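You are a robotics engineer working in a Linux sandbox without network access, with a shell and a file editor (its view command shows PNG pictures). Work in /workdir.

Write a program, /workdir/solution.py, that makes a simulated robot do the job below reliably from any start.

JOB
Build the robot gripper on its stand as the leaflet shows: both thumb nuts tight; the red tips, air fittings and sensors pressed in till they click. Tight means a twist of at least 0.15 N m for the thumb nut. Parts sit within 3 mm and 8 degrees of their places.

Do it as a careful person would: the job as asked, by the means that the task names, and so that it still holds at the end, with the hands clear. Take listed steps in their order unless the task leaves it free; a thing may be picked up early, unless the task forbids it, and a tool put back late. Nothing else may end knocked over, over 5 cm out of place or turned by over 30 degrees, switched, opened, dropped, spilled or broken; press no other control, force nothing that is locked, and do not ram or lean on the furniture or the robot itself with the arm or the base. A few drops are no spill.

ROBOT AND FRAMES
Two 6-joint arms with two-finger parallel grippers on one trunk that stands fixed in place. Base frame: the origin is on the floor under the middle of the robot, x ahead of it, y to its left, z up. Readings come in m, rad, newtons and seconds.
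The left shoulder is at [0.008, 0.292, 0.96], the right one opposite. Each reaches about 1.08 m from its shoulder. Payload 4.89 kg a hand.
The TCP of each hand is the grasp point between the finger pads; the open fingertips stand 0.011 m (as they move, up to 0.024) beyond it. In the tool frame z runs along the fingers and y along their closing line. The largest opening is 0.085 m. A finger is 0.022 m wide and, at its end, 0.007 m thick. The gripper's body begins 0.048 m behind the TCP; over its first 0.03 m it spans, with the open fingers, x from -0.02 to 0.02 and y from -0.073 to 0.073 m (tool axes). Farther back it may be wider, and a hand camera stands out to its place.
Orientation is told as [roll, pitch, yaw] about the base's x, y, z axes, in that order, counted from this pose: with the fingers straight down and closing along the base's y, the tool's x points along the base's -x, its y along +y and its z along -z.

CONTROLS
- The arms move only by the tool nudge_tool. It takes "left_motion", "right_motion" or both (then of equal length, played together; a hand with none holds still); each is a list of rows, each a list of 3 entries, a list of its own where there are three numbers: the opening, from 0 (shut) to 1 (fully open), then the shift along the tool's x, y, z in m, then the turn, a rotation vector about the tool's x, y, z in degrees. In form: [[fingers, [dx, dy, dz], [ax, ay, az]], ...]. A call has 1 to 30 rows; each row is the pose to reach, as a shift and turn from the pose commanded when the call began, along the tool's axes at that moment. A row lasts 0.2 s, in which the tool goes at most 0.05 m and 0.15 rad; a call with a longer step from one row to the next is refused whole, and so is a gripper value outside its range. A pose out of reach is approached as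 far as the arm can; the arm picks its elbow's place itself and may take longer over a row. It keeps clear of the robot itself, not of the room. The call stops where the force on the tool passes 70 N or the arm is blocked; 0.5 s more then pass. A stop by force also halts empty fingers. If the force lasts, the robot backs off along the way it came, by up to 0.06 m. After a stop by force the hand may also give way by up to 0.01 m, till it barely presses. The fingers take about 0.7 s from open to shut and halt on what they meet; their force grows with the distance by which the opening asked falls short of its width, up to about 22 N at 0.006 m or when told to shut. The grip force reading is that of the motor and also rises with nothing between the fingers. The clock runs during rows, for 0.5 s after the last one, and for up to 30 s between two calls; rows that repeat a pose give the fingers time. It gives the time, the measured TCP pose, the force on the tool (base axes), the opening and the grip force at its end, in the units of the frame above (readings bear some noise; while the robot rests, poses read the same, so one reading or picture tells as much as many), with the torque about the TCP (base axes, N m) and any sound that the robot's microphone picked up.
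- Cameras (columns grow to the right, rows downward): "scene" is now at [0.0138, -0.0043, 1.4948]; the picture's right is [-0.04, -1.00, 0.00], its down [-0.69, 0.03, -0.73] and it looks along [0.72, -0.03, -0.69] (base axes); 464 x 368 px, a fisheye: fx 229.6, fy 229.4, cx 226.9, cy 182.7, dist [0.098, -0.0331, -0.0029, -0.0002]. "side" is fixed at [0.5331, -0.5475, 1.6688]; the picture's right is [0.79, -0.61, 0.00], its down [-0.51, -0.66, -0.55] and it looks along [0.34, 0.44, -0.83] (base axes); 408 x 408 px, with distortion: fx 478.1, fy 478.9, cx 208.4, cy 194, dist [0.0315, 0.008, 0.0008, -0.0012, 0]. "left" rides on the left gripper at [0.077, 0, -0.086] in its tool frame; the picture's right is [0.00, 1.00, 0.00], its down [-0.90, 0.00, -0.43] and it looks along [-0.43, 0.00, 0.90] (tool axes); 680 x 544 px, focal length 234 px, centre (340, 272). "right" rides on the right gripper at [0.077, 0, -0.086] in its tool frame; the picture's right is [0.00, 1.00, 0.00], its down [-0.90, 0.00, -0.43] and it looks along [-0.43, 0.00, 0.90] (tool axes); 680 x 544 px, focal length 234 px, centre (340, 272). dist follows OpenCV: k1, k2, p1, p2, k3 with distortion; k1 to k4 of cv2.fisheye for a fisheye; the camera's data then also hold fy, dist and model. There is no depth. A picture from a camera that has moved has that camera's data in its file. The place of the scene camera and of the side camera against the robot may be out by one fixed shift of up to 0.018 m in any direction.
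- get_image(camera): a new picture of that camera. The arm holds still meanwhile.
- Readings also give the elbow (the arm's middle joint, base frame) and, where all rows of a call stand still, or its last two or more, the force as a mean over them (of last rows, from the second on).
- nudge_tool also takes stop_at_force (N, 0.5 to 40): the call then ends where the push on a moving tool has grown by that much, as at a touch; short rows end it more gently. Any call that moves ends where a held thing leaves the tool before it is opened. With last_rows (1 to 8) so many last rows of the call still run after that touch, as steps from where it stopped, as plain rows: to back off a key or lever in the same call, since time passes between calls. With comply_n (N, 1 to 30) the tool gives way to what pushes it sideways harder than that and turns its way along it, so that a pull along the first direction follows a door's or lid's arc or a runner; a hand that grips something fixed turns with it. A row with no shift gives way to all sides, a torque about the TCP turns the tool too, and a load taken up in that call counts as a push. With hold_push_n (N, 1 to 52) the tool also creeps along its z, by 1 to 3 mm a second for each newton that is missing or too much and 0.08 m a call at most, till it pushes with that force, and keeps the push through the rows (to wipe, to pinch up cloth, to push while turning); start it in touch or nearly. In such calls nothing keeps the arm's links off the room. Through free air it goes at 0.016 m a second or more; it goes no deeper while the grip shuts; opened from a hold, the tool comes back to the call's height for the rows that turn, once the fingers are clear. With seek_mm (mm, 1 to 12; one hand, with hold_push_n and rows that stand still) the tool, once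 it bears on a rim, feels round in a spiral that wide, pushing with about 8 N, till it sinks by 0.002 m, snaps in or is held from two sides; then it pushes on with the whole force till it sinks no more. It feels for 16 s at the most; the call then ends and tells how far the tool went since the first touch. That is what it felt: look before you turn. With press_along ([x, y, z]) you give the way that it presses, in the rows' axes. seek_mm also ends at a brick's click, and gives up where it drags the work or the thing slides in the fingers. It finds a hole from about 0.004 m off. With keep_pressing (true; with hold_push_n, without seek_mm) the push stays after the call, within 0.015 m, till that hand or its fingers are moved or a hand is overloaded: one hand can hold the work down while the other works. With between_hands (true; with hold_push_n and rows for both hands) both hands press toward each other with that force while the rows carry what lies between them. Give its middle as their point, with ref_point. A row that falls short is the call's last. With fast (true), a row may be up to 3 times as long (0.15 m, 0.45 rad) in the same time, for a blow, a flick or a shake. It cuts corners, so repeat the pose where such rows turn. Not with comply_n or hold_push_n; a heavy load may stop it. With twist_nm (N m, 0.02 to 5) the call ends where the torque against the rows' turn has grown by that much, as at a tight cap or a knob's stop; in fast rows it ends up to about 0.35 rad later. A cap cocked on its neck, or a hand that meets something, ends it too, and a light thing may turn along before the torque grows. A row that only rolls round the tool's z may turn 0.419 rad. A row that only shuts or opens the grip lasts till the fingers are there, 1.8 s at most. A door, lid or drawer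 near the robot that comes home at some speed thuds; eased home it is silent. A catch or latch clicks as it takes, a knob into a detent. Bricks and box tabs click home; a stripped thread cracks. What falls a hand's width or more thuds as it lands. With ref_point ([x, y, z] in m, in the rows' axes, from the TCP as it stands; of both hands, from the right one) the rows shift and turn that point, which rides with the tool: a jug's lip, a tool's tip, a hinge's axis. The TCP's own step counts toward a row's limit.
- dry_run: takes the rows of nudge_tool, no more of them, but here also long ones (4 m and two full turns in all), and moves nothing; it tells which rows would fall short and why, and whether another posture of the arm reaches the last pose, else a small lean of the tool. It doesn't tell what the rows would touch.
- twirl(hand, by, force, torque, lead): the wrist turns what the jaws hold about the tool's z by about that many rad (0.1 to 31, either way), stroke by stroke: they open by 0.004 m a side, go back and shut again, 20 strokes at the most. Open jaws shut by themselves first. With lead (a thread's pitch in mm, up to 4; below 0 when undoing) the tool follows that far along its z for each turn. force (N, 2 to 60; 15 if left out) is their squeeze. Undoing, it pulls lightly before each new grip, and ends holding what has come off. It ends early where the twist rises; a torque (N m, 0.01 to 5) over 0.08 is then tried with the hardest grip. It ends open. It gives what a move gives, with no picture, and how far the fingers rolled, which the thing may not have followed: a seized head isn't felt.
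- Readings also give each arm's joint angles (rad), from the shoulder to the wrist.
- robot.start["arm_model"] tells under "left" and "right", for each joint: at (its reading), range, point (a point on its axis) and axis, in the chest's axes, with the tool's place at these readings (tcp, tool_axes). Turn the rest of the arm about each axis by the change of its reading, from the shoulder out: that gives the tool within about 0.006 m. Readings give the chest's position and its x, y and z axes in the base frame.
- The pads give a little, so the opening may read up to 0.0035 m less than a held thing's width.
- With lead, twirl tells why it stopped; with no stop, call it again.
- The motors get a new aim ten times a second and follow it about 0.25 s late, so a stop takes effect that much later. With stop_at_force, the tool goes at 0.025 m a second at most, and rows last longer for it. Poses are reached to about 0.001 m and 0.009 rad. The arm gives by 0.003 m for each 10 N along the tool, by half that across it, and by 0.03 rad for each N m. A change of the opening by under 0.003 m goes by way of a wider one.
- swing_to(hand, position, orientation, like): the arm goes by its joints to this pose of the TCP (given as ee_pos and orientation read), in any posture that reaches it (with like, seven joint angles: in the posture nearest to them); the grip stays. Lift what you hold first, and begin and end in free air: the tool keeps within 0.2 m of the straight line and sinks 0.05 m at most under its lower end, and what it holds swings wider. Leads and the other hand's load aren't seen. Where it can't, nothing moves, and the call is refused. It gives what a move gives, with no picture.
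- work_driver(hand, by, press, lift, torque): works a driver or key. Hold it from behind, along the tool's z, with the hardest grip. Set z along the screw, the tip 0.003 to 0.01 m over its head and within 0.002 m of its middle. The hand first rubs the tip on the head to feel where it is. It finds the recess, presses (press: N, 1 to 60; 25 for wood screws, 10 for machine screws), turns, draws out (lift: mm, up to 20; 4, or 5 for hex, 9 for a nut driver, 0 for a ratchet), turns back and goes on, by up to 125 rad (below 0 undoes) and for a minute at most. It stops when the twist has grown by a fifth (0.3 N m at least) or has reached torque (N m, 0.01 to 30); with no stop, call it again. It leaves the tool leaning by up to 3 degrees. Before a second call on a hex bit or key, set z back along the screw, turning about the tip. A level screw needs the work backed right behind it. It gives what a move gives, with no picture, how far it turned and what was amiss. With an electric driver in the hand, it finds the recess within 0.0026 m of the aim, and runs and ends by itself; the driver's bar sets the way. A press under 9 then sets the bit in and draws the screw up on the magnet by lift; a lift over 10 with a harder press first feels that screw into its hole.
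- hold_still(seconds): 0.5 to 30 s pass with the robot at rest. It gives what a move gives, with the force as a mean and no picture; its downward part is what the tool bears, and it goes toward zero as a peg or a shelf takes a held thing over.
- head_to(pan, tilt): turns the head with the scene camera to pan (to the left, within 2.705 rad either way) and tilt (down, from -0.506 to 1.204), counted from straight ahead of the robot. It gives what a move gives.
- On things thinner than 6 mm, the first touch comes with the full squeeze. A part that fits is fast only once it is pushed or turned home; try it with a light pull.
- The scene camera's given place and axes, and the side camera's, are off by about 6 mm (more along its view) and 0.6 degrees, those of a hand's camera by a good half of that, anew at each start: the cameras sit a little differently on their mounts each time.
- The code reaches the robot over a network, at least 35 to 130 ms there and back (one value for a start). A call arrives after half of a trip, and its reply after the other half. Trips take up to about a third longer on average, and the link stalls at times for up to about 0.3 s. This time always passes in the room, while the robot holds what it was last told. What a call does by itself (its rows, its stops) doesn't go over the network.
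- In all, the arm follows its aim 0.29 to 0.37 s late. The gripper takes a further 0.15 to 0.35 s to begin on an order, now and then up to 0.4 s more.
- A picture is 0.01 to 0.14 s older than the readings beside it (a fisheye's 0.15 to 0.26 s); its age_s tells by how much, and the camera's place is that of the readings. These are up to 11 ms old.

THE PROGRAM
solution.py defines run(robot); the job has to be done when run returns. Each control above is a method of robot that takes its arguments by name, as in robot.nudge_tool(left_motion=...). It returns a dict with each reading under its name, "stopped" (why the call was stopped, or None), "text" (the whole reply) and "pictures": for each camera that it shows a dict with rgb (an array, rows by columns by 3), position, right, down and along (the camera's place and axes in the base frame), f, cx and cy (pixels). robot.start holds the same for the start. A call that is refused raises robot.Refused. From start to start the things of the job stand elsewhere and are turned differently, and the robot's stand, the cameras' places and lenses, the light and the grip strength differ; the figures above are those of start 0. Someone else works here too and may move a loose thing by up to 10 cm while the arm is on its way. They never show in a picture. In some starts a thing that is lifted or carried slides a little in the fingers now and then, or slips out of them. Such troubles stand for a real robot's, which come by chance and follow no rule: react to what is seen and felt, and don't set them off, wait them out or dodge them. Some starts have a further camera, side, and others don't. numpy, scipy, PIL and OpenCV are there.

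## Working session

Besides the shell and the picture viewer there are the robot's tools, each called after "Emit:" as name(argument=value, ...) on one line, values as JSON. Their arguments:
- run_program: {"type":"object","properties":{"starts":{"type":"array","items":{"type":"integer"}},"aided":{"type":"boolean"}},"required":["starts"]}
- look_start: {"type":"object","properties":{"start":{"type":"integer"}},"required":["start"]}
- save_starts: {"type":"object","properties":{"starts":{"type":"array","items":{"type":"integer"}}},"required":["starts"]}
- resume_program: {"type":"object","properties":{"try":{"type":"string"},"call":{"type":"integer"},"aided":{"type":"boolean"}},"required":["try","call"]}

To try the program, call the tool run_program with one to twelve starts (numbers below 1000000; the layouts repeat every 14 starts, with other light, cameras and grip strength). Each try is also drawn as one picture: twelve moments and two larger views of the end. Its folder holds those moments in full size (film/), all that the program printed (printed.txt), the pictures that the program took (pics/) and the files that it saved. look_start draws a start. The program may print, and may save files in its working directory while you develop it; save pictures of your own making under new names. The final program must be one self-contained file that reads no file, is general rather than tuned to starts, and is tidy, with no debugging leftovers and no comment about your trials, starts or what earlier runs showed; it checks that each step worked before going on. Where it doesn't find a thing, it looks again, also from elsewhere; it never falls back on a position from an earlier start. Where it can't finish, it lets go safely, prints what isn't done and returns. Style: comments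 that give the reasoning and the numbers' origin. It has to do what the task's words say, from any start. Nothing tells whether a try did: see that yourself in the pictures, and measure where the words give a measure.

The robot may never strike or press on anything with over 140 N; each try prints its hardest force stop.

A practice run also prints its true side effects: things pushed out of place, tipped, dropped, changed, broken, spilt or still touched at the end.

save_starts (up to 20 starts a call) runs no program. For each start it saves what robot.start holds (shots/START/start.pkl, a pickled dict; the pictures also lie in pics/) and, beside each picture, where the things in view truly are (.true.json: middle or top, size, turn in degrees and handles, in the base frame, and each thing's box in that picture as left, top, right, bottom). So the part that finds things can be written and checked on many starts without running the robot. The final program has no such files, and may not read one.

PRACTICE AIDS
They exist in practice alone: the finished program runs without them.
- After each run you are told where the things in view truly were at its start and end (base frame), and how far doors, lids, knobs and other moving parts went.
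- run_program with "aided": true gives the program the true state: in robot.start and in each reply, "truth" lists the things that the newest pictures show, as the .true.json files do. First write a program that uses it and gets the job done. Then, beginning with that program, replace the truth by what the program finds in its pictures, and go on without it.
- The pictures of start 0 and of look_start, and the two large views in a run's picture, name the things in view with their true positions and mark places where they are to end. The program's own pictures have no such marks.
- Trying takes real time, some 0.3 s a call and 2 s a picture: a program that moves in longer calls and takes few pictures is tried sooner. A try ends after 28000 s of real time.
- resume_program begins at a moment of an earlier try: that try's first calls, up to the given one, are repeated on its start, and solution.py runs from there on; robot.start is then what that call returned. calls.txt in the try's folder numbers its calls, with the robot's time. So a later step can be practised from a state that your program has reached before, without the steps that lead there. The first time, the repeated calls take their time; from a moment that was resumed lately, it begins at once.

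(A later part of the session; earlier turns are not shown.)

```bash
cd /workdir && wc -l src/*.py && cat build.sh && cat src/p4*.py
```

```text
    18 src/dev_cap.py
    63 src/dev_drop.py
    23 src/dev_drop2.py
    27 src/dev_exp.py
    55 src/dev_log.py
    35 src/dev_mess.py
    19 src/dev_survey.py
   222 src/p0_geo.py
   193 src/p1_parts.py
   213 src/p2_view.py
   316 src/p3_find.py
   218 src/p4_arm.py
   330 src/p5_cell.py
   195 src/p6_plan.py
    35 src/p7_job.py
   345 src/p8_act.py
    15 src/p9_run.py
  2322 total
#!/bin/bash
# usage: build.sh [dev pieces...]
cd /workdir
cat src/p[0-9]_*.py > solution.py
for d in "$@"; do cat src/dev_$d.py >> solution.py; done
python3 -m py_compile solution.py && wc -l solution.py
# ---------------------------------------------------------------- the arms

# Links from robot.start["arm_model"]: upper arm, forearm, the wrist's offset toward the robot's
# middle, the step between its last two joints, and from there to the TCP.
UPPER, FORE, OFFSET, STEP, TO_TCP = 0.425, 0.392, 0.134, 0.1, 0.242
ROLL_LIMIT = 2.9        # the last joint ends at 3.05 rad
FULL = 0.085            # the widest opening
ROW_SHIFT, ROW_TURN = 0.045, 0.133  # a little under what a row may do


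def tip_depth(width):
    """How far the fingertips stand beyond the TCP: 11 mm open, 24 mm shut. They swing on 57 mm links."""
    return math.sqrt(57.15 ** 2 - (37.06 - (FULL - width) / MM / 2) ** 2) * MM - 32.8 * MM


@functools.lru_cache(maxsize=64)
def gripper_balls(width):
    """Balls (x, y, z, radius; tool frame) that cover the gripper at this opening, and its camera."""
    half, tip = width / MM / 2, tip_depth(width) / MM
    # Cuts through a finger: distance from its tip, half its breadth, its inner and outer face.
    cuts = np.array([(0, 11, half, half + 7.5), (6, 11, half, half + 14), (33, 11, half, half + 17),
                     (37, 19.5, half, half + 20), (51, 19.5, half * 0.7, half + 32),
                     (63, 20, 0, min(half + 44, 75)), (tip + 78, 20, 0, 62 + half * 0.3)])
    balls = []
    for back in (0, 3, 6, 11, 16, 21, 27, 33, 37, 44, 51, 57, 63, 72, 82, 92):
        breadth, inner, outer = (np.interp(back, cuts[:, 0], c) for c in cuts.T[1:])
        rim = [(x, y) for x in np.linspace(-breadth, breadth, 5) for y in (inner, outer)]
        rim += [(x, y) for x in (-breadth, breadth) for y in spaced(inner, outer, 12)]
        balls += [(x, y * side, tip - back, 0) for x, y in rim for side in (-1, 1)]
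    balls += [(0, 0, z, 44) for z in (-112, -150, -195, -242, -268)]
    balls += [(82, y, -98, 29) for y in (-8, 8)] + [(55, 0, -112, 24)]
    return np.array(balls) * MM


def gap(balls, solids):
    """The smallest distance between balls and solids, as far as it is under 0.1 m."""
    low, high = balls[:, :3].min(0), balls[:, :3].max(0)
    near = depth_in(solids, (low + high)[None] / 2)[0] < norm(high - low) / 2 + balls[:, 3].max() + 0.1
    return min(0.1, (depth_in(solids[near], balls[:, :3]) - balls[:, 3:]).min()) if near.any() else 0.1


def balls_at(T, balls):
    return np.c_[apply(T, balls[:, :3]), balls[:, 3]]


class Hand:
    """One arm: what it can reach, where it is, and its moves."""

    def __init__(self, robot, side):
        self.robot, self.side = robot, side
        self.outward = 1 if side == "left" else -1
        self.shoulder = np.add(robot.start["chest position"], robot.start["arm_model"][side]["point"][0])
        self.lens = Lens(robot.start["pictures"][side])
        self.load = self.hold = None    # the part in the fingers, and its pose in the tool's frame
        self.read(robot.start)
        self.resync(self.pose, 0.3 * MM, 0.05 * DEG)
        self.opening = self.width

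    def read(self, reply):
        turn = Rotation.from_euler("xyz", reply[self.side + "_orientation"]).as_matrix()
        self.pose = frame(turn @ DOWN, reply[self.side + "_ee_pos"])
        self.width = reply[self.side + "_width"]
        self.force, self.torque = (np.array(reply[f"{self.side}_wrist_{name}"]) for name in ("force", "torque"))
        self.reply = reply
        if self.load:
            self.load.pose = self.pose @ self.hold

    def balls(self):
        """Balls that cover the gripper and its load."""
        if self.load:
            return np.vstack([gripper_balls(self.width), balls_at(self.hold, self.load.kind.balls)])
        return gripper_balls(self.opening)

    def finger_solids(self):
        """The two fingers, which hide a part of what they hold."""
        half, tip, fingers = self.width / MM / 2 + 0.3, tip_depth(self.width) / MM, Shape()
        for a in (-1, 1):
            fingers.prism(rect(-12, 12, *sorted((a * half, a * (half + 16)))), tip - 70, tip + 0.5)
        return fingers.solids_at(self.pose)

    # -- kinematics

    def posture(self, T):
        """For a pose of the TCP, or a stack of them: the arm's length to spare, its heading, its
        last joint's angle, and the way to the second wrist joint in the arm's plane."""
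        x, y, z, p = np.moveaxis(T[..., :3, :], -1, 0)
        wrist = p - TO_TCP * z - self.shoulder
        heading = np.arctan2(wrist[..., 1], wrist[..., 0]) \
            + self.outward * np.arcsin(OFFSET / np.maximum(OFFSET, norm(wrist[..., :2], axis=-1)))
        across = np.stack([-np.sin(heading), np.cos(heading), 0 * heading], -1)
        step = unit(np.cross(z, across))
        span = wrist - STEP * step + self.outward * OFFSET * across
        return UPPER + FORE - norm(span, axis=-1), heading, np.arctan2((step * y).sum(-1), -(step * x).sum(-1)), span

    def slack(self, T):
        """Reach to spare at a pose; below 0 where the arm can't take it, would be folded tight, or
        would have the gripper swung out under its own forearm, by over 50 degrees."""
        spare, heading, roll, _ = self.posture(T)
        swing = self.outward * (T[..., 1, 2] * np.cos(heading) - T[..., 0, 2] * np.sin(heading))
        return np.where((np.abs(roll) < ROLL_LIMIT) & (spare < 0.53) & (swing < math.sin(50 * DEG)), spare, -1.0)

    def link_balls(self, T):
        spare, heading, _, span = self.posture(T)
        out = self.outward * np.array([-math.sin(heading), math.cos(heading), 0])
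        length, along = min(norm(span), UPPER + FORE), unit(span)
        x = (length ** 2 + UPPER ** 2 - FORE ** 2) / (2 * length)
        lift = unit(UP - along[2] * along)
        elbow = self.shoulder + x * along + math.sqrt(max(0, UPPER ** 2 - x ** 2)) * lift
        first = self.shoulder + span
        second, third = first - OFFSET * out, T[:3, 3] - TO_TCP * T[:3, 2]
        joints = [first + 0.025 * out, (first + second) / 2, second, (second + third) / 2]
        return np.array([[*p, 0.048] for p in joints + list(spaced(elbow, first, 0.06))] + [[*elbow, 0.07]])

    def clearance(self, T, solids, balls):
        return min(gap(balls_at(T, balls), solids), gap(self.link_balls(T), solids))

    def line(self, A, B, stride=ROW_SHIFT, angle=ROW_TURN):
        """Poses from A to B in such steps, turning the way round that the last joint allows."""
        (yaw_a, lean_a), (yaw_b, lean_b) = yaw_and_lean(A), yaw_and_lean(B)
        (_, head_a, roll_a, _), (_, head_b, roll_b, _) = self.posture(A), self.posture(B)
        about = head_b - head_a - (roll_b - roll_a)
        turn = about + wrap(yaw_b - yaw_a - about)
        shift = B[:3, 3] - A[:3, 3]
        rows = max(1, math.ceil(max(norm(shift) / stride, math.hypot(turn, norm(lean_b - lean_a)) / angle)))
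        return [frame(tool_axes(yaw_a + k * turn, lean_a + k * (lean_b - lean_a)), A[:3, 3] + k * shift)
                for k in np.arange(1, rows + 1) / rows]

    # -- moves

    def resync(self, aim, shift, turn):
        """Starts anew to reckon the commanded pose, from which rows count, and how unsure it is."""
        self.aim, self.doubt = aim, np.diag([shift ** 2] * 3 + [turn ** 2] * 3)

    def track(self, end, slow):
        """A Kalman filter for the commanded pose. The arm rests about 0.6 mm beside it after a slow
        move and 1.4 mm after a quick one; its error of angle changes only in long moves."""
        step, drift = inv(self.aim) @ end, inv(end) @ self.pose
        R, way = step[:3, :3].T, norm(step[:3, 3]) + 0.2 * norm(unspin(step))
        A = np.block([[R, -R @ np.cross(np.eye(3), step[:3, 3])], [0 * R, R]])
        P = A @ self.doubt @ A.T + np.diag([0.25 * MM] * 3 + [0.01 * DEG] * 3) ** 2
        noise = np.diag([(0.6 if slow or way < 0.015 else 1.4) * MM] * 3 + [(0.25 if way > 0.1 else 1) * DEG] * 3) ** 2
        gain = P @ inv(P + noise)
        self.aim, self.doubt = end @ twist(gain @ np.r_[drift[:3, 3], unspin(drift)]), P - gain @ P

    def play(self, poses, **options):
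        """One call of nudge_tool through these poses. Returns why it was stopped, or None."""
        steps = [inv(self.aim) @ T for T in poses]
        rows = [[min(1.0, self.opening / FULL), T[:3, 3].tolist(), np.degrees(unspin(T)).tolist()] for T in steps]
        self.read(self.robot.nudge_tool(**{self.side + "_motion": rows}, **options))
        stopped, end = self.reply["stopped"], poses[-1]
        (distance, angle), turning = apart(end, self.pose), apart(end, self.aim)[1] > DEG
        moving = any(sum(apart(T, self.aim)) > 1e-6 for T in poses)
        if "now the measured" in (stopped or "") or (stopped and turning) or angle > 2.5 * DEG:
            self.resync(self.pose, MM, 0.2 * DEG)
        elif "hold_push_n" in options:      # it leaves the commanded pose about 0.55 mm deeper for each newton
            self.resync(frame(end[:3, :3], self.pose[:3, 3] - max(0, self.force[2]) * 0.55 * MM * UP), 2 * MM, 0.15 * DEG)
        elif stopped or (moving and distance > 8 * MM):
            self.resync(frame(end[:3, :3], self.pose[:3, 3]), 1.5 * MM, 0.15 * DEG)
        elif moving:
            self.track(end, "stop_at_force" in options)
        LOG.setdefault('moves', []).append((self.side, end, self.pose, stopped, list(options), len(poses), apart(inv(steps[-1]), np.eye(4)), self.force, self.reply['text'], LOG['calls']))
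        if self.load and ("left the tool" in (stopped or "") or self.width < self.opening + 1.5 * MM):
            name, self.load = self.load.kind.name, None
            raise Trouble(f"the {name} slipped out of the fingers")
        return stopped

    def follow(self, poses):
        """Goes through poses in free air, in calls of at most 20 rows (under half a turn)."""
        while poses:
            part = poses[:math.ceil(len(poses) / math.ceil(len(poses) / 20))]
            distance, angle = apart(self.aim, part[0])
            if distance > 0.049 or angle > 0.148:
                part = self.line(self.aim, part[0])[:20]
            else:
                poses = poses[len(part):]
            stopped = self.play(part)
            if stopped or apart(self.pose, part[-1])[0] > 0.015:
                raise Trouble(f"the {self.side} arm {stopped or 'fell short of its aim'}")

    def go(self, T):
        self.follow(self.line(self.aim, T))

    def rise(self, height, way=UP):
        """Straight away from where the hand is, as far as it can."""
        self.play(self.line(self.aim, shifted(self.pose, height * way)))

    def ease(self, T, row, force):
        """Straight to T in rows of this length, but only till a touch. Returns whether there was one."""
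        poses = self.line(self.aim, T, row, ROW_TURN * row / ROW_SHIFT)
        return any(self.play(poses[i:i + 30], stop_at_force=force) for i in range(0, len(poses), 30))

    def home_in(self, T):
        """Takes out what the arm missed of T; short slow moves end nearer to their aim."""
        for _ in range(3):
            if apart(self.pose, T)[0] < 0.9 * MM or self.play([T, T], stop_at_force=6):
                break

    def push(self, force, distance, direction, **options):
        """Presses on for as long as this distance takes at 16 mm a second, and a second more."""
        rows = int(np.clip(distance / (3 * MM), 0, 25)) + 5
        self.play([self.aim] * rows, hold_push_n=force, press_along=(direction @ self.aim[:3, :3]).tolist(), **options)

    def set_opening(self, opening):
        self.opening = opening
        self.play([self.aim])

    def twirl(self, **options):
        """One call of twirl, which ends with open fingers. Returns why it was stopped, or None."""
        self.load = None
        self.read(self.robot.twirl(hand=self.side, **options))
        self.resync(self.pose, 2 * MM, 0.4 * DEG)
        self.opening = self.width
        return self.reply["stopped"]

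    def view(self):
        return View(self.lens, self.pose, self.robot.get_image(camera=self.side)["pictures"][self.side]["rgb"])
```

```bash
cd /workdir && cat src/p5*.py
```

```text
# ---------------------------------------------------------------- the workplace

MARGIN = 0.02           # kept from everything on the way, since fast rows cut corners
SLACK = 0.006           # of the arm's length is never used: near a straight elbow it moves badly


class Cell:
    """What is known of the workplace, and how the hands get about and look round in it."""

    def __init__(self, robot):
        self.robot = robot
        self.hands = [Hand(robot, "right"), Hand(robot, "left")]
        self.stand = self.leaflet = self.riser = None       # their poses
        self.things = []        # loose and mounted parts
        self.lost = {}          # where a missing part of each kind was last known to be
        self.failed_picks = []  # tool poses not to be tried again,
        self.ghosts = []        # and places where a part seemed to be but wasn't
        self.surveyed = False

    def solids(self, hand=None, but=None):
        """Everything there is to run into or to hide a thing, for one hand."""
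        pieces = [ROOM.solids_at(self.stand), STAND.solids_at(self.stand), LEAFLET.solids_at(self.leaflet)]
        pieces += [t.solids() for t in self.things if t is not but and all(t is not h.load for h in self.hands)]
        if self.riser is not None:
            pieces.append(RISER.solids_at(self.riser))
        if hand:
            pieces += [IDLE_HAND.solids_at(self.home(h)) for h in self.hands if h is not hand]
            if not self.surveyed:
                pieces.append(UNSEEN.solids_at(self.stand))
                if self.lost:       # a fallen part may lie on top of what is built
                    pieces += [t.kind.shape.solids_at(raised(t.pose, 0.03)) for t in self.things if t.mounted]
                    pieces.append(STAND.solids_at(raised(self.stand, 0.03)))
        return np.concatenate(pieces)

    def blinds(self):
        """The big things that hide parts of the table."""
        return np.concatenate([STAND.solids_at(self.stand), LEAFLET.solids_at(self.leaflet)])

    def outward(self, hand, point):
        return unit(point[:2] - hand.shoulder[:2])

    def route(self, hand, goal, margin=MARGIN):
        """Up, across and down to goal: the lowest way that is clear, straight or else by a point in
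        front of the stand, which leads round the leaflet. Only going up from the start or down to
        the goal may the hand be as near to things as it is there. Across, an empty hand stays over
        the tallest part everywhere, since someone may have moved one."""
        known, balls = self.solids(hand), hand.balls()
        first, last = ((known, min(margin, hand.clearance(T, known, balls)) - 2 * MM) for T in (hand.aim, goal))
        across = np.concatenate([known, UNSEEN.solids_at(self.stand)]), margin - 2 * MM

        def clear(A, B, rule):
            solids, needed = rule
            poses = np.array(hand.line(A, B, 0.018, 0.055) + [A])
            return hand.slack(poses).min() > 0 and all(hand.clearance(T, solids, balls) >= needed for T in poses)

        def at_height(T, z):
            T = raised(T, max(0, z - T[2, 3]))
            for _ in range(20):
                if hand.posture(T)[0] >= SLACK - MM:
                    break
                T = shifted(T, np.r_[-0.004 * self.outward(hand, T[:3, 3]), 0])
            return T

        low = min(hand.aim[2, 3], goal[2, 3])
        halfway = hand.line(hand.aim, goal)
        halfway = halfway[len(halfway) // 2][:3, :3]
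        detours = [[frame(halfway, apply(self.stand, np.array([x, y, 0])))]
                   for x, y in ((0, -0.15), (0.3, -0.05), (-0.3, -0.05), (0.15, -0.3), (-0.15, -0.3))]
        vias = [(0.03, [])] + [(0.12, via) for via in detours]
        if hand.load:       # it is best turned while it is still low: till 13 cm before the goal
            back = (hand.aim - goal)[:3, 3] * [1, 1, 0]
            vias.append((0, [raised(shifted(goal, back * min(1, 0.13 / (norm(back) + MM))), low - goal[2, 3])]))
        ways = [(h + extra, h, via) for h in np.arange(0, 0.31, 0.02) for extra, via in vias]
        for _, height, via in sorted(ways, key=lambda w: w[0]):
            corners = [hand.aim] + [at_height(T, low + height) for T in [hand.aim] + via + [goal]] + [goal]
            legs = list(zip(corners, corners[1:], [first] + [across] * (len(via) + 1) + [last]))
            if all(clear(*leg) for leg in legs[1:] + legs[:1]):
                stride = ROW_SHIFT / 2 if hand.load or margin < MARGIN else ROW_SHIFT
                lines = [hand.line(A, B, stride) for A, B, _ in legs if sum(apart(A, B)) > 1e-6]
                # Each corner is given twice, so that the lagging arm gets there before it goes on.
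                poses = [T for line in lines for T in line + line[-1:]] or [goal]
                return self.sag(hand, poses, low) if hand.load else poses
        if margin == MARGIN:        # shorter rows cut corners less
            return self.route(hand, goal, 0.4 * MARGIN)
        raise NoWay(f"no clear way for the {hand.side} hand")

    def sag(self, hand, poses, low):
        """The way of a load, let down toward the height low as far as it stays clear. Should the load
        slip, it then falls only a little, and onto the flat table: the climb ends before the
        stand, whose edges would throw it far."""
        solids, balls, over_stand, needed = self.solids(hand), hand.balls(), OVER_STAND.solids_at(self.stand), []
        for T in poses:
            if gap(balls_at(T @ hand.hold, hand.load.kind.balls), over_stand) > 0.01:
                for lower in (raised(T, z - T[2, 3]) for z in np.arange(low, T[2, 3], 0.01)[::-1]):
                    if hand.slack(lower) <= 0 or hand.clearance(lower, solids, balls) < MARGIN:
                        break
                    T = lower
            needed.append(T[2, 3])
        way, rows = [hand.aim] * 2, np.arange(len(poses))
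        for row, T in zip(rows, poses):
            # It is up one row early, and climbs 4 cm a row.
            T = raised(T, min(0, (needed - 0.04 * np.maximum(0, np.abs(rows - row) - 1)).max() - T[2, 3]))
            if any(sum(apart(T, before)) > 1e-6 for before in way[-2:]):
                way.append(T)
        return way[2:] or poses[-1:]

    def travel(self, hand, goal):
        """Takes a hand to goal; the other one first gets out of the way."""
        for other in self.hands:
            if other is not hand:
                self.park(other)
        hand.follow(self.route(hand, goal))

    def home(self, hand):
        """Where a hand waits: high up before its own shoulder, away from the table's middle and the wall."""
        poses = [frame(DOWN, hand.shoulder + [0.4, aside * hand.outward, 0.14]) for aside in (0.03, -0.05, -0.13)]
        room = ROOM.solids_at(self.stand)
        return next((T for T in poses if gap(hand.link_balls(T), room) > 2 * MARGIN), poses[-1])

    def park(self, hand):
        if apart(hand.aim, self.home(hand))[0] > 0.02:
            hand.follow(self.route(hand, self.home(hand)))

    # -- looking

    def camera_at(self, hand, eye, yaw, lean):
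        """The tool's pose that has its camera at eye; lean counts away from the shoulder."""
        R = tool_axes(yaw, lean * self.outward(hand, eye))
        return frame(R, eye - R @ CAMERA[:3, 3])

    def find_stand(self):
        """Looks ahead from where the hands are, since nothing is known of the room yet. Only if
        that fails do they turn to the sides."""
        for heading in (0.0, 0.5, -0.5):
            views, fits = [], []
            for hand in self.hands:
                yaw = heading - 0.4 * hand.outward
                hand.opening = FULL
                hand.go(frame(tool_axes(yaw, 0.5 * np.array([math.cos(yaw), math.sin(yaw)])),
                              np.r_[hand.aim[:2, 3], max(hand.aim[2, 3], 1.13)]))
                views.append(hand.view())
            for guess in itertools.chain(*map(stand_guesses, views)):
                for hand in self.hands:
                    hand.lens.fix = np.zeros(7)
                x, found = fit_stand(guess, views, [6, 4, 3, 2, 2])
                fits.append((found, x, [hand.lens.fix for hand in self.hands]))
            found, x, fixes = max(fits, key=lambda f: f[0])
            if found > 0.52:     # the stand shows 0.6 to 0.8 of its edges, other things under 0.5
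                self.stand = flat(*x)
                for hand, fix in zip(self.hands, fixes):
                    hand.lens.fix = fix
                self.leaflet = place_leaflet(views, self.stand @ flat(0, 124 * MM, 0))
                return views
        raise Trouble("the stand was not found")

    def calibrate(self, hand):
        """Pictures of the stand from near and far with the hand turned all ways: only so does the
        stand's place come apart from the errors of the camera's mount."""
        solids, balls, views = self.solids(hand), gripper_balls(FULL), []
        target = apply(self.stand, np.array([0, 0, 0.03]))
        heading = hand.posture(frame(DOWN, target))[1]
        for turn, distance in ((2.6, 0.2), (1.5, 0.28), (0.5, 0.2), (-0.5, 0.28), (-1.5, 0.2), (-2.6, 0.28)):
            for lean, back, slant in itertools.product(np.arange(0, 50, 8) * DEG, (0, 0.025), (-0.3, -0.5, 0)):
                yaw, away = heading + turn, self.outward(hand, target)
                eye = target - (distance + back) * tool_axes(yaw, lean * away) @ unit(np.array([slant, 0, 1]))
                goal = self.camera_at(hand, eye, yaw, lean)
                if hand.slack(goal) > 2 * SLACK and hand.clearance(goal, solids, balls) > MARGIN:
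                    self.travel(hand, goal)
                    views.append(hand.view())
                    break
        return views

    def look_at(self, hand, points, count, height, earlier=()):
        """Takes count pictures from about height over the table, each time from the pose that adds
        most to what is seen of points: a near view counts more, one from a used direction less."""
        solids, balls, blinds = self.solids(hand), gripper_balls(FULL), self.solids()[2:]

        def rays(eye):
            return unit(eye - points), ~hidden(blinds, points, eye) * np.exp(-(norm(eye - points, axis=1) / height / 1.6) ** 2)

        def still_wanted(direction, taken):
            return np.prod([1 - np.minimum(1, 1.5 * worth) * (0.5 + 0.5 * np.exp(((direction * d).sum(1) - 1) / 0.06))
                            for d, worth in taken], axis=0)

        def seen_from(sight):
            direction, worth = rays(sight.eye())
            return direction, worth * sight.shows(sight.project(points))

        options, taken, views = [], [seen_from(v) for v in earlier], []
        low, high = points.min(0) - 0.09, points.max(0) + 0.09
        for x, y in itertools.product(spaced(low[0], high[0], 0.07), spaced(low[1], high[1], 0.07)):
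            eye = np.array([x, y, self.stand[2, 3] + height])
            if self.lost and norm(eye[:2] - self.stand[:2, 3]) < 0.12:
                eye[2] += 0.07
            direction, worth = rays(eye)
            for yaw, lean in itertools.product(np.arange(0, 360, 45) * DEG, (0, 0.35, 0.7)):
                sight = Sight(hand.lens, self.camera_at(hand, eye, yaw, lean))
                if hand.slack(sight.tool) > 2 * SLACK:
                    options.append((sight.tool, direction, worth * sight.shows(sight.project(points))))
        while options and len(views) < count:
            gains = [(worth * still_wanted(direction, taken)).sum() / (1 + 0.1 * apart(T, hand.aim)[1])
                     for T, direction, worth in options]
            options = [options[i] for i in np.argsort(gains)]
            while options and hand.clearance(options[-1][0], solids, balls) < MARGIN:
                options.pop()
            if options:
                with contextlib.suppress(NoWay):
                    hand.opening = FULL
                    self.travel(hand, options.pop()[0])
                    views.append(hand.view())
                    taken.append(seen_from(views[-1]))
        return views

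    def table_points(self, step):
        """A grid of points over the table."""
        x, y = np.meshgrid(np.arange(-0.422, 0.423, step), np.arange(-0.256, 0.32, step))
        return apply(self.stand, np.dstack([x, y, 0 * x]))

    def open_points(self, step):
        """Those on which a part can lie, as a list."""
        P = self.table_points(step).reshape(-1, 3) + 5 * MM * UP
        return P[depth_in(self.blinds(), P).min(1) > 0]

    def ground(self, step):
        """The grid over the table, lifted onto all that stands on it but the leaflet."""
        return onto(np.delete(self.solids()[2:], len(STAND.planes), 0), self.table_points(step))

    def sights(self, step):
        """Points just over all the places where a part can come to lie."""
        P = self.ground(step).reshape(-1, 3) + 5 * MM * UP
        return P[depth_in(LEAFLET.solids_at(self.leaflet), P)[:, 0] > 0]

    def nearer_hand(self, point):
        return min(self.hands, key=lambda h: norm(point[:2] - h.shoulder[:2]))

    def loose(self, kind):
        return [t for t in self.things if t.kind is kind and not t.mounted]

    def lose(self, thing, near):
        self.things.remove(thing)
        self.lost[thing.kind] = near

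    def missing(self):
        return [k for k in KINDS + [STRIP] for _ in range(k.count - sum(t.kind is k for t in self.things))]

    def read_table(self, views, near=None):
        """Adds the missing parts that these pictures show, on the whole table or round one point.
        Known ones are first looked for in their places, and count as missing if they have gone."""
        table, blinds, grid = self.open_points(0.02) - 5 * MM * UP, self.blinds(), self.table_points(2 * MM)
        for view in views:
            view.read_colours(table[~hidden(blinds, table, view.eye()) & (norm(table - view.eye(), axis=1) < 0.45)])
        if near is not None:
            inside = norm((grid - near)[..., :2], axis=2) < 0.2
            grid = grid[inside.any(1)][:, inside.any(0)]
        for thing in [t for t in self.things if t.sure and not t.mounted and (near is None or norm((t.middle() - near)[:2]) < 0.13)]:
            cover = self.solids(but=thing)[2:]
            showing = best_views(views, thing.middle() * [1, 1, 0] + TABLE_Z * UP, cover, 4)
            if len(showing) > 1 and thing.confirm(showing, cover) < 0.45:
                self.lose(thing, thing.middle())
        self.things += detect(views, grid, LEAFLET.solids_at(self.leaflet), self.solids()[2:], self.missing())
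        for cover in self.loose(COVER):
            if self.riser is None and cover.pose[2, 3] > TABLE_Z + RISE / 2:
                self.riser = raised(cover.pose, -RISE)

    def rummage(self, kind, views):
        """Adds a missing part that lies askew or on top of something, if the pictures show one."""
        grid, ground, cover = self.table_points(2 * MM), self.ground(2 * MM), self.solids()[2:]
        known = [(STAND, self.stand), (LEAFLET, self.leaflet)] + [(t.kind.shape, t.pose) for t in self.things]
        known += [(RISER, self.riser)] * (self.riser is not None)
        fields = {view: strange_edges(view, kind, known, cover) for view in views}
        likely = (occupancy(views, grid + 6 * MM * UP, LEAFLET.solids_at(self.leaflet))[0] > 0.3) | (ground - grid).any(2)
        found = []
        for row, column in itertools.product(range(0, grid.shape[0], 72), range(0, grid.shape[1], 72)):
            tile = np.s_[row:row + 72:2, column:column + 72]        # 14 cm square
            spots = ground[tile][likely[tile]]
            near = best_views(views, spots.mean(0), cover, 6) if len(spots) > 15 else []
            if len(near) > 2:
                found += hunt(kind, near, [fields[view] for view in near], ground, spots, cover)
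        for worth, thing in sorted(found, key=lambda f: -f[0]):
            # A part is worth 1 to 1.6, the best of the rest about 0.9.
            if worth > 0.92 and not thing.overlaps(cover) and all(norm(thing.middle() - p) > 0.012 for p in self.ghosts):
                note("rummage", worth, thing.match, thing.middle() / MM, thing.pose[2, :3])
                return self.things.append(thing)

    def look_round(self, near):
        """Reads the table round a point anew; the stand, if it is near, takes more pictures."""
        self.surveyed = False
        points = self.sights(0.02)
        points = points[np.argsort(norm((points - near)[:, :2], axis=1))[:150]]     # within 14 cm
        views = self.look_at(self.nearer_hand(near), points, 4 if norm((near - self.stand[:3, 3])[:2]) > 0.2 else 6, 0.2)
        self.read_table(views, near)
        return views

    def search(self, kind, views=None):
        """Looks for a missing part: where it was lost, then over each half of the table, then from lower."""
        if views is None:
            views = self.look_round(self.lost[kind]) if kind in self.lost else []
        self.surveyed = False
        for height in (0.24, 0.19):
            if kind in self.missing():
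                points = self.sights(0.03)
                for hand in sorted(self.hands, key=lambda h: -apart(h.aim, self.home(h))[0]):
                    views = views + self.look_at(hand, points[[self.nearer_hand(p) is hand for p in points]], 7, height, views)
                self.read_table(views)
            if kind in self.missing():
                self.rummage(kind, views)
        self.surveyed = True

    def survey(self):
        """Finds the stand, calibrates both cameras on it, and finds the parts."""
        first, views = self.find_stand(), []
        for hand in self.hands:
            own = self.calibrate(hand)
            x, _ = fit_stand(np.r_[self.stand[:3, 3], unspin(self.stand)[2]],
                             own + [v for v in first if v.lens is hand.lens], [16, 12, 8, 6, 4, 3, 2, 2])
            self.stand, points = flat(*x), self.open_points(0.04)
            views += own
            views += self.look_at(hand, points[[self.nearer_hand(p) is hand for p in points]], 5, 0.24, views)
        x, found = fit_stand(x, views, [3, 2, 2])
        if found < 0.5:
            raise Trouble("the cameras could not be calibrated on the stand")
        self.stand = flat(*x)
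        self.leaflet = place_leaflet(first + views[::4], self.stand @ flat(0, 124 * MM, 0))
        self.read_table(views)
        for kind in KINDS:
            if kind in self.missing():
                self.search(kind)
        self.surveyed = True
```

```bash
cd /workdir && cat src/p6*.py src/p7*.py
```

```text
# ---------------------------------------------------------------- choosing grips

HOVER = 0.055           # from this far over its grip a hand looks at a part
STEEPEST = 61 * DEG     # leaning more, the gripper's body would meet the table


class Grip:
    """One way to hold a kind of part: the TCP's pose in the part's frame."""

    def __init__(self, pose, width, cost, family):
        self.pose, self.width, self.cost, self.family = pose, width, cost, family
        self.corners = apply(pose, np.array([[x, 0, tip_depth(width)] for x in (-11 * MM, 11 * MM)]))


@functools.lru_cache(maxsize=None)
def grips_of(kind, spare):
    """Grips from all round each pair of faces. The more of the faces the pads (22 x 36 mm, less
    a rim) cover, and the nearer to their middle line, the less a grip costs: a patch 12 mm across
    keeps a part from swivelling, one under 3.5 mm is not used."""
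    grips = []
    for index, (width, heights, breadth, own, extra) in enumerate([*kind.faces, *(kind.spare if spare else ())]):
        patch = np.array([(x, 0, z) for x in spaced(-breadth / 2, breadth / 2, 2) for z in spaced(*heights, 0.5)])
        centre, height = patch.mean(0), np.ptp(heights)
        asides = (0, -4, 4, -7.5, 7.5) if breadth < 40 else (0, -12, 12, -24, 24)
        angles = [0] if kind.ways == 0 and own[2, 2] < 0.5 else np.r_[-180:179:15 if spare else 7.5, -3, 3] * DEG
        for angle, aside in itertools.product(angles, asides):
            R = spin([0, math.pi + angle, 0])
            side, forward = R[:, 0], R[:, 2]
            depths = np.arange(-9, np.ptp(patch @ forward) / 2 + 3, 1.4 if spare else 0.7)
            behind = depths[:, None] - (patch - centre) @ forward
            shares = ((behind > 0.3) & (behind < 34) & (np.abs((patch - centre) @ side - aside) < 10)).mean(1)
            for depth, share in zip(depths, shares):
                held = max(share * height, math.sqrt(share * height * breadth))
                if held > 3.5:
                    pose = own @ frame(R, (centre + depth * forward + aside * side) * MM - tip_depth(width * MM) * forward)
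                    cost = 1.5 * max(0, 1 - held / min(12, height)) ** 2 + 0.3 * (1 - share) ** 2 + 0.03 * abs(aside)
                    grips.append(Grip(pose, width * MM, cost + extra - 0.002 * depth, (index, angle, aside)))
    if kind.ways == 1:      # no turn of the part stands in for half a turn of the hand
        grips += [Grip(g.pose @ flat(0, 0, 0, math.pi), g.width, g.cost, g.family + (1,)) for g in grips]
    return sorted(grips, key=lambda g: g.cost)


# How a hand stands to take or leave a part: the tool's pose, its opening and its way out.
Stance = collections.namedtuple("Stance", "cost tool opening way")


class Carry:
    """One planned pick and place. It is final if it ends in the part's place in the gripper, and
    doubtful if the part must be looked at afterwards to know how it lies."""

    def __init__(self, thing, cost, hand, grip, pick, place, final, doubtful):
        self.thing, self.hand, self.grip, self.pick, self.place = thing, hand, grip, pick, place
        self.cost, self.final, self.doubtful = cost + pick.cost + place.cost, final, doubtful
        self.start, self.end = pick.tool @ inv(grip.pose), place.tool @ inv(grip.pose)      # the part's poses


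class Planner:
    """Plans how one part gets from where it lies to its place; coming are parts not yet mounted
    that are to count as if they were. From an awkward place a part is taken by any faces, with the
    jaws aslant if need be, and drawn out along the fingers."""

    def __init__(self, cell, thing, coming=(), awkward=False):
        self.cell, self.thing, self.kind, self.awkward = cell, thing, thing.kind, awkward
        self.solids = {hand: np.concatenate([cell.solids(hand, thing)] + [t.solids() for t in coming]) for hand in cell.hands}
        self.picks = {}     # the stances found so far at the start

    def stance(self, hand, grip, poses, rise, spares):
        """The best Stance for this grip on the part at any of poses, with room to rise from there.
        The opening is wider than the part by one of spares."""
        tools, best, solids = poses @ grip.pose, None, self.solids[hand]
        costs = np.arccos(np.minimum(1, -tools[:, 2, 2])) ** 2 + 3 * np.abs(tools[:, 2, 1])
        for failed in self.cell.failed_picks:
            costs += (norm(tools[:, :3, 3] - failed[:3, 3], axis=1) < 8 * MM) & (tools[:, :3, 1] @ failed[:3, 1] > 0.9)
        ways = -tools[:, :3, 2] if self.awkward else np.tile(UP, (len(tools), 1))
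        risen = tools.copy()
        risen[:, :3, 3] += rise * ways
        slack = np.minimum(hand.slack(tools), hand.slack(risen))
        costs += np.where(slack > SLACK, 25 * np.maximum(0, 0.025 - slack) + 0.02 * np.abs(hand.posture(tools)[2]), np.inf)
        for i in np.argsort(costs):
            if costs[i] >= (best.cost if best else np.inf):
                break
            for spare in spares:
                opening = min(FULL, grip.width + spare)
                balls = np.vstack([balls_at(shifted(tools[i], out * ways[i]), gripper_balls(opening))
                                   for out in ((0, rise / 3, rise) if self.awkward else (0,))])
                room = gap(balls, solids[1:])       # all but the table
                total = costs[i] + 150 * max(0, 4 * MM - room) + 40 * (spares[0] - spare)
                if room > MM and balls[:, 2].min() > self.cell.stand[2, 3] and (not best or total < best.cost) \
                        and gap(hand.link_balls(tools[i]), solids) > 0.01:
                    best = Stance(total, tools[i], opening, ways[i])
                if room > 4 * MM or room < (spares[-1] - spare) / 2:
                    break
        return best

    def carry(self, start, ends, rise=None, steepest=STEEPEST):
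        """The best Carry from the pose start to one of ends, or None. With a rise, the end is the
        part's place in the gripper, and it is lowered so far into it."""
        kind, final, turns = self.kind, rise is not None, self.kind.turns()
        starts = start @ kind.turns(3 if self.awkward else 15)
        ends = np.concatenate([T @ turns[turns[:, 2, 2] > 0] for T in ends])
        floor, slant = self.cell.stand[2, 3] + 1.4 * MM, 0.7 if self.awkward else 0.14
        options, taken = [], {}
        for grip in grips_of(kind, self.awkward):
            # Of grips that differ only in depth, those 2.5 mm apart are enough.
            twins = taken.setdefault(grip.family, [])
            if final and (grip.corners[:, 2].min() < kind.free or grip.cost > 3) \
                    or any(math.dist(grip.pose[:3, 3], p) < 2.5 * MM for p in twins):
                continue
            leans, usable = [], []
            for poses, limit in ((starts, STEEPEST), (ends, steepest)):
                upright = -poses[:, 2, :3] @ grip.pose[:3, 2]
                lowest = (poses[:, 2, :3] @ grip.corners.T).min(1) + poses[:, 2, 3]
                fits = (upright > math.cos(limit)) & (lowest > floor) & (np.abs(poses[:, 2, :3] @ grip.pose[:3, 1]) < slant)
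                if not fits.any():
                    break
                leans.append(math.acos(min(1, upright[fits].max())))
                usable.append(fits)
            else:
                twins.append(grip.pose[:3, 3])
                cost = grip.cost + 2 * leans[1] * final
                options.append((cost + leans[0] ** 2 + leans[1] ** 2, cost, grip, *usable))
        best, doubtful = None, self.awkward or not (kind.reversible or self.thing.upright())
        wide = (22 * MM,) * self.awkward + (14 * MM, 9 * MM, 5 * MM)
        narrow = wide if self.awkward else (7 * MM, 4 * MM)
        for least, cost, grip, at_start, at_end in sorted(options, key=lambda o: o[0]):
            if best and best.cost <= least:
                break
            if gap(balls_at(grip.pose, gripper_balls(grip.width + 1.5 * MM)), kind.shape.planes) < 0:
                continue
            for hand in self.cell.hands:
                key = hand, grip, start.tobytes()
                if key not in self.picks:
                    self.picks[key] = self.stance(hand, grip, starts[at_start], HOVER, wide)
                pick = self.picks[key]
                place = pick and self.stance(hand, grip, ends[at_end], rise if final else HOVER, narrow)
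                if place and (not best or cost + pick.cost + place.cost < best.cost):
                    best = Carry(self.thing, cost, hand, grip, pick, place, final, doubtful)
        return best

    def spots(self):
        """Up to five roomy places on the table that the hands reach well, some way apart."""
        points = self.cell.open_points(0.02)
        solids = self.cell.solids(but=self.thing)[1:]
        edge = -np.max(points @ ROOM.solids_at(self.cell.stand)[0, :, :3].T - ROOM.solids_at(self.cell.stand)[0, :, 3], 1,
                       where=np.abs(ROOM.planes[0, :, 2]) < 0.5, initial=-1)
        room = np.minimum(depth_in(solids, points).min(1), edge - 0.02) - self.kind.size / 2
        reach = np.array([norm(p[:2] - self.cell.nearer_hand(p).shoulder[:2]) for p in points])
        worth = np.minimum(room, 0.045) - np.maximum(0, reach - 0.8) - 0.03 * norm(points - self.thing.middle(), axis=1)
        worth[room < 0.015] = -1
        spots = []
        while worth.max() > -0.1 and len(spots) < 5:
            spots.append(points[worth.argmax()] - 5 * MM * UP)
            worth[norm(points - spots[-1], axis=1) < 0.09] = -1
        return spots

    def ferries(self, start, rests, yaws=range(0, 360, 30)):
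        """Carries from the pose start to the best spots of the table, to lie there in one of these ways."""
        for spot in self.spots:
            carry = self.carry(start, [flat(*spot, yaw * DEG) @ T for T in rests
                                       for yaw in (yaws if self.kind.ways or abs(T[2, 2]) < 0.98 else [0])])
            if carry:
                yield carry

    def next_carry(self, goal, rise, steepest):
        """Straight to goal if a good grip serves both ends. Else by way of the table, where the
        part is stood upright to be gripped anew."""
        best = self.carry(self.thing.pose, [goal], rise, steepest)
        if not best or best.cost > 1.6:
            for first in self.ferries(self.thing.pose, self.kind.rests[:1]):
                second = self.carry(first.end, [goal], rise, steepest)
                if second and (not best or 0.6 + 0.3 * first.cost + second.cost < best.cost):
                    return first
        return best

    def righting(self, start):
        """A carry after which the part lies upright, or more nearly so. Where the hand can't turn it
        all the way, it is set on an edge and falls the rest."""
        better = [T for T in self.kind.rests if T[2, 2] > self.kind.uprightness(start) + 0.15]
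        for rests in filter(None, (better[:1], better[1:])):
            for ends in (rests, [T for rest in rests for T in self.kind.tilts(rest)]):
                carry = next(self.ferries(start, ends, range(0, 360, 60)), None) if ends else None
                if carry and carry.cost < 5:
                    return carry

    def into_the_open(self):
        """A carry to a free spot that rights the part, or else leaves it so that the next one can."""
        carry, others = self.righting(self.thing.pose), []
        for yaw in range(0, 360, 90):
            if carry:
                break
            others += itertools.islice(self.ferries(self.thing.pose, self.kind.rests, (yaw - 20, yaw + 20)), 1)
            if others and (self.kind.uprightness(others[-1].end) > 0.98 or self.righting(others[-1].end)):
                carry = others[-1]
        return carry or min(others, key=lambda c: c.cost, default=None)
# ---------------------------------------------------------------- the job

class Step:
    """One part of the leaflet. place is its pose on the stand, or on the part of the step onto;
    rise how far over that it first meets a pin or a rim (mm); steepest how far the tool may lean."""

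    def __init__(self, kind, x, y, z, yaw, rise, onto=None, steepest=35):
        self.kind, self.place, self.onto = kind, flat(x * MM, y * MM, z * MM, yaw * DEG), onto
        self.rise, self.steepest = rise * MM, steepest * DEG
        self.clicks = kind in (TIP, SENSOR, FITTING)
        self.thing = None       # the part, once it is mounted
        self.pressed = 0        # how often it was found in its place after a mishap

    def goal(self, stand):
        if not self.onto:
            return stand @ self.place
        return (self.onto.thing.pose if self.onto.thing else self.onto.goal(stand)) @ self.place


def leaflet_steps():
    """The leaflet's steps 2 to 12 in their order (step 1 is the bare stand). Heights add up from the
    block's top, 30 mm over the table; the studs end at 103.5 mm."""
    sides = (1, -1)
    racks = [Step(RACK, 0, 15.05 * a, 62, 90 - 90 * a, 12) for a in sides]
    fingers = [Step(FINGER, 19.1, -6.4, 20.5, 0, 13.5, rack) for rack in racks]
    return [*(Step(DOWEL, 22 * a, 0, 14, 0, 16) for a in sides),
            Step(ADAPTER, 0, 0, 30, 0, 73.5), Step(HOUSING, 0, 0, 44, 0, 59.5),
            Step(PINION, 0, 0, 62, 0, 18), *racks, Step(COVER, 0, 0, 74, 0, 29.5),
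            *(Step(COLLAR, 47 * a, 0, 82, 0, 21.5) for a in sides),
            *(Step(NUT, 47 * a, 0, 91, 0, 12.5, steepest=4) for a in sides), *fingers,
            *(Step(TIP, 0, -8.8, 44, 0, 16, finger) for finger in fingers),
            *(Step(FITTING, 74.7 * a, -13.9 * a, 48, 0, 14) for a in sides),
            *(Step(SENSOR, 74.7 * a, 13.9 * a, 44, 0, 18) for a in sides)]
```

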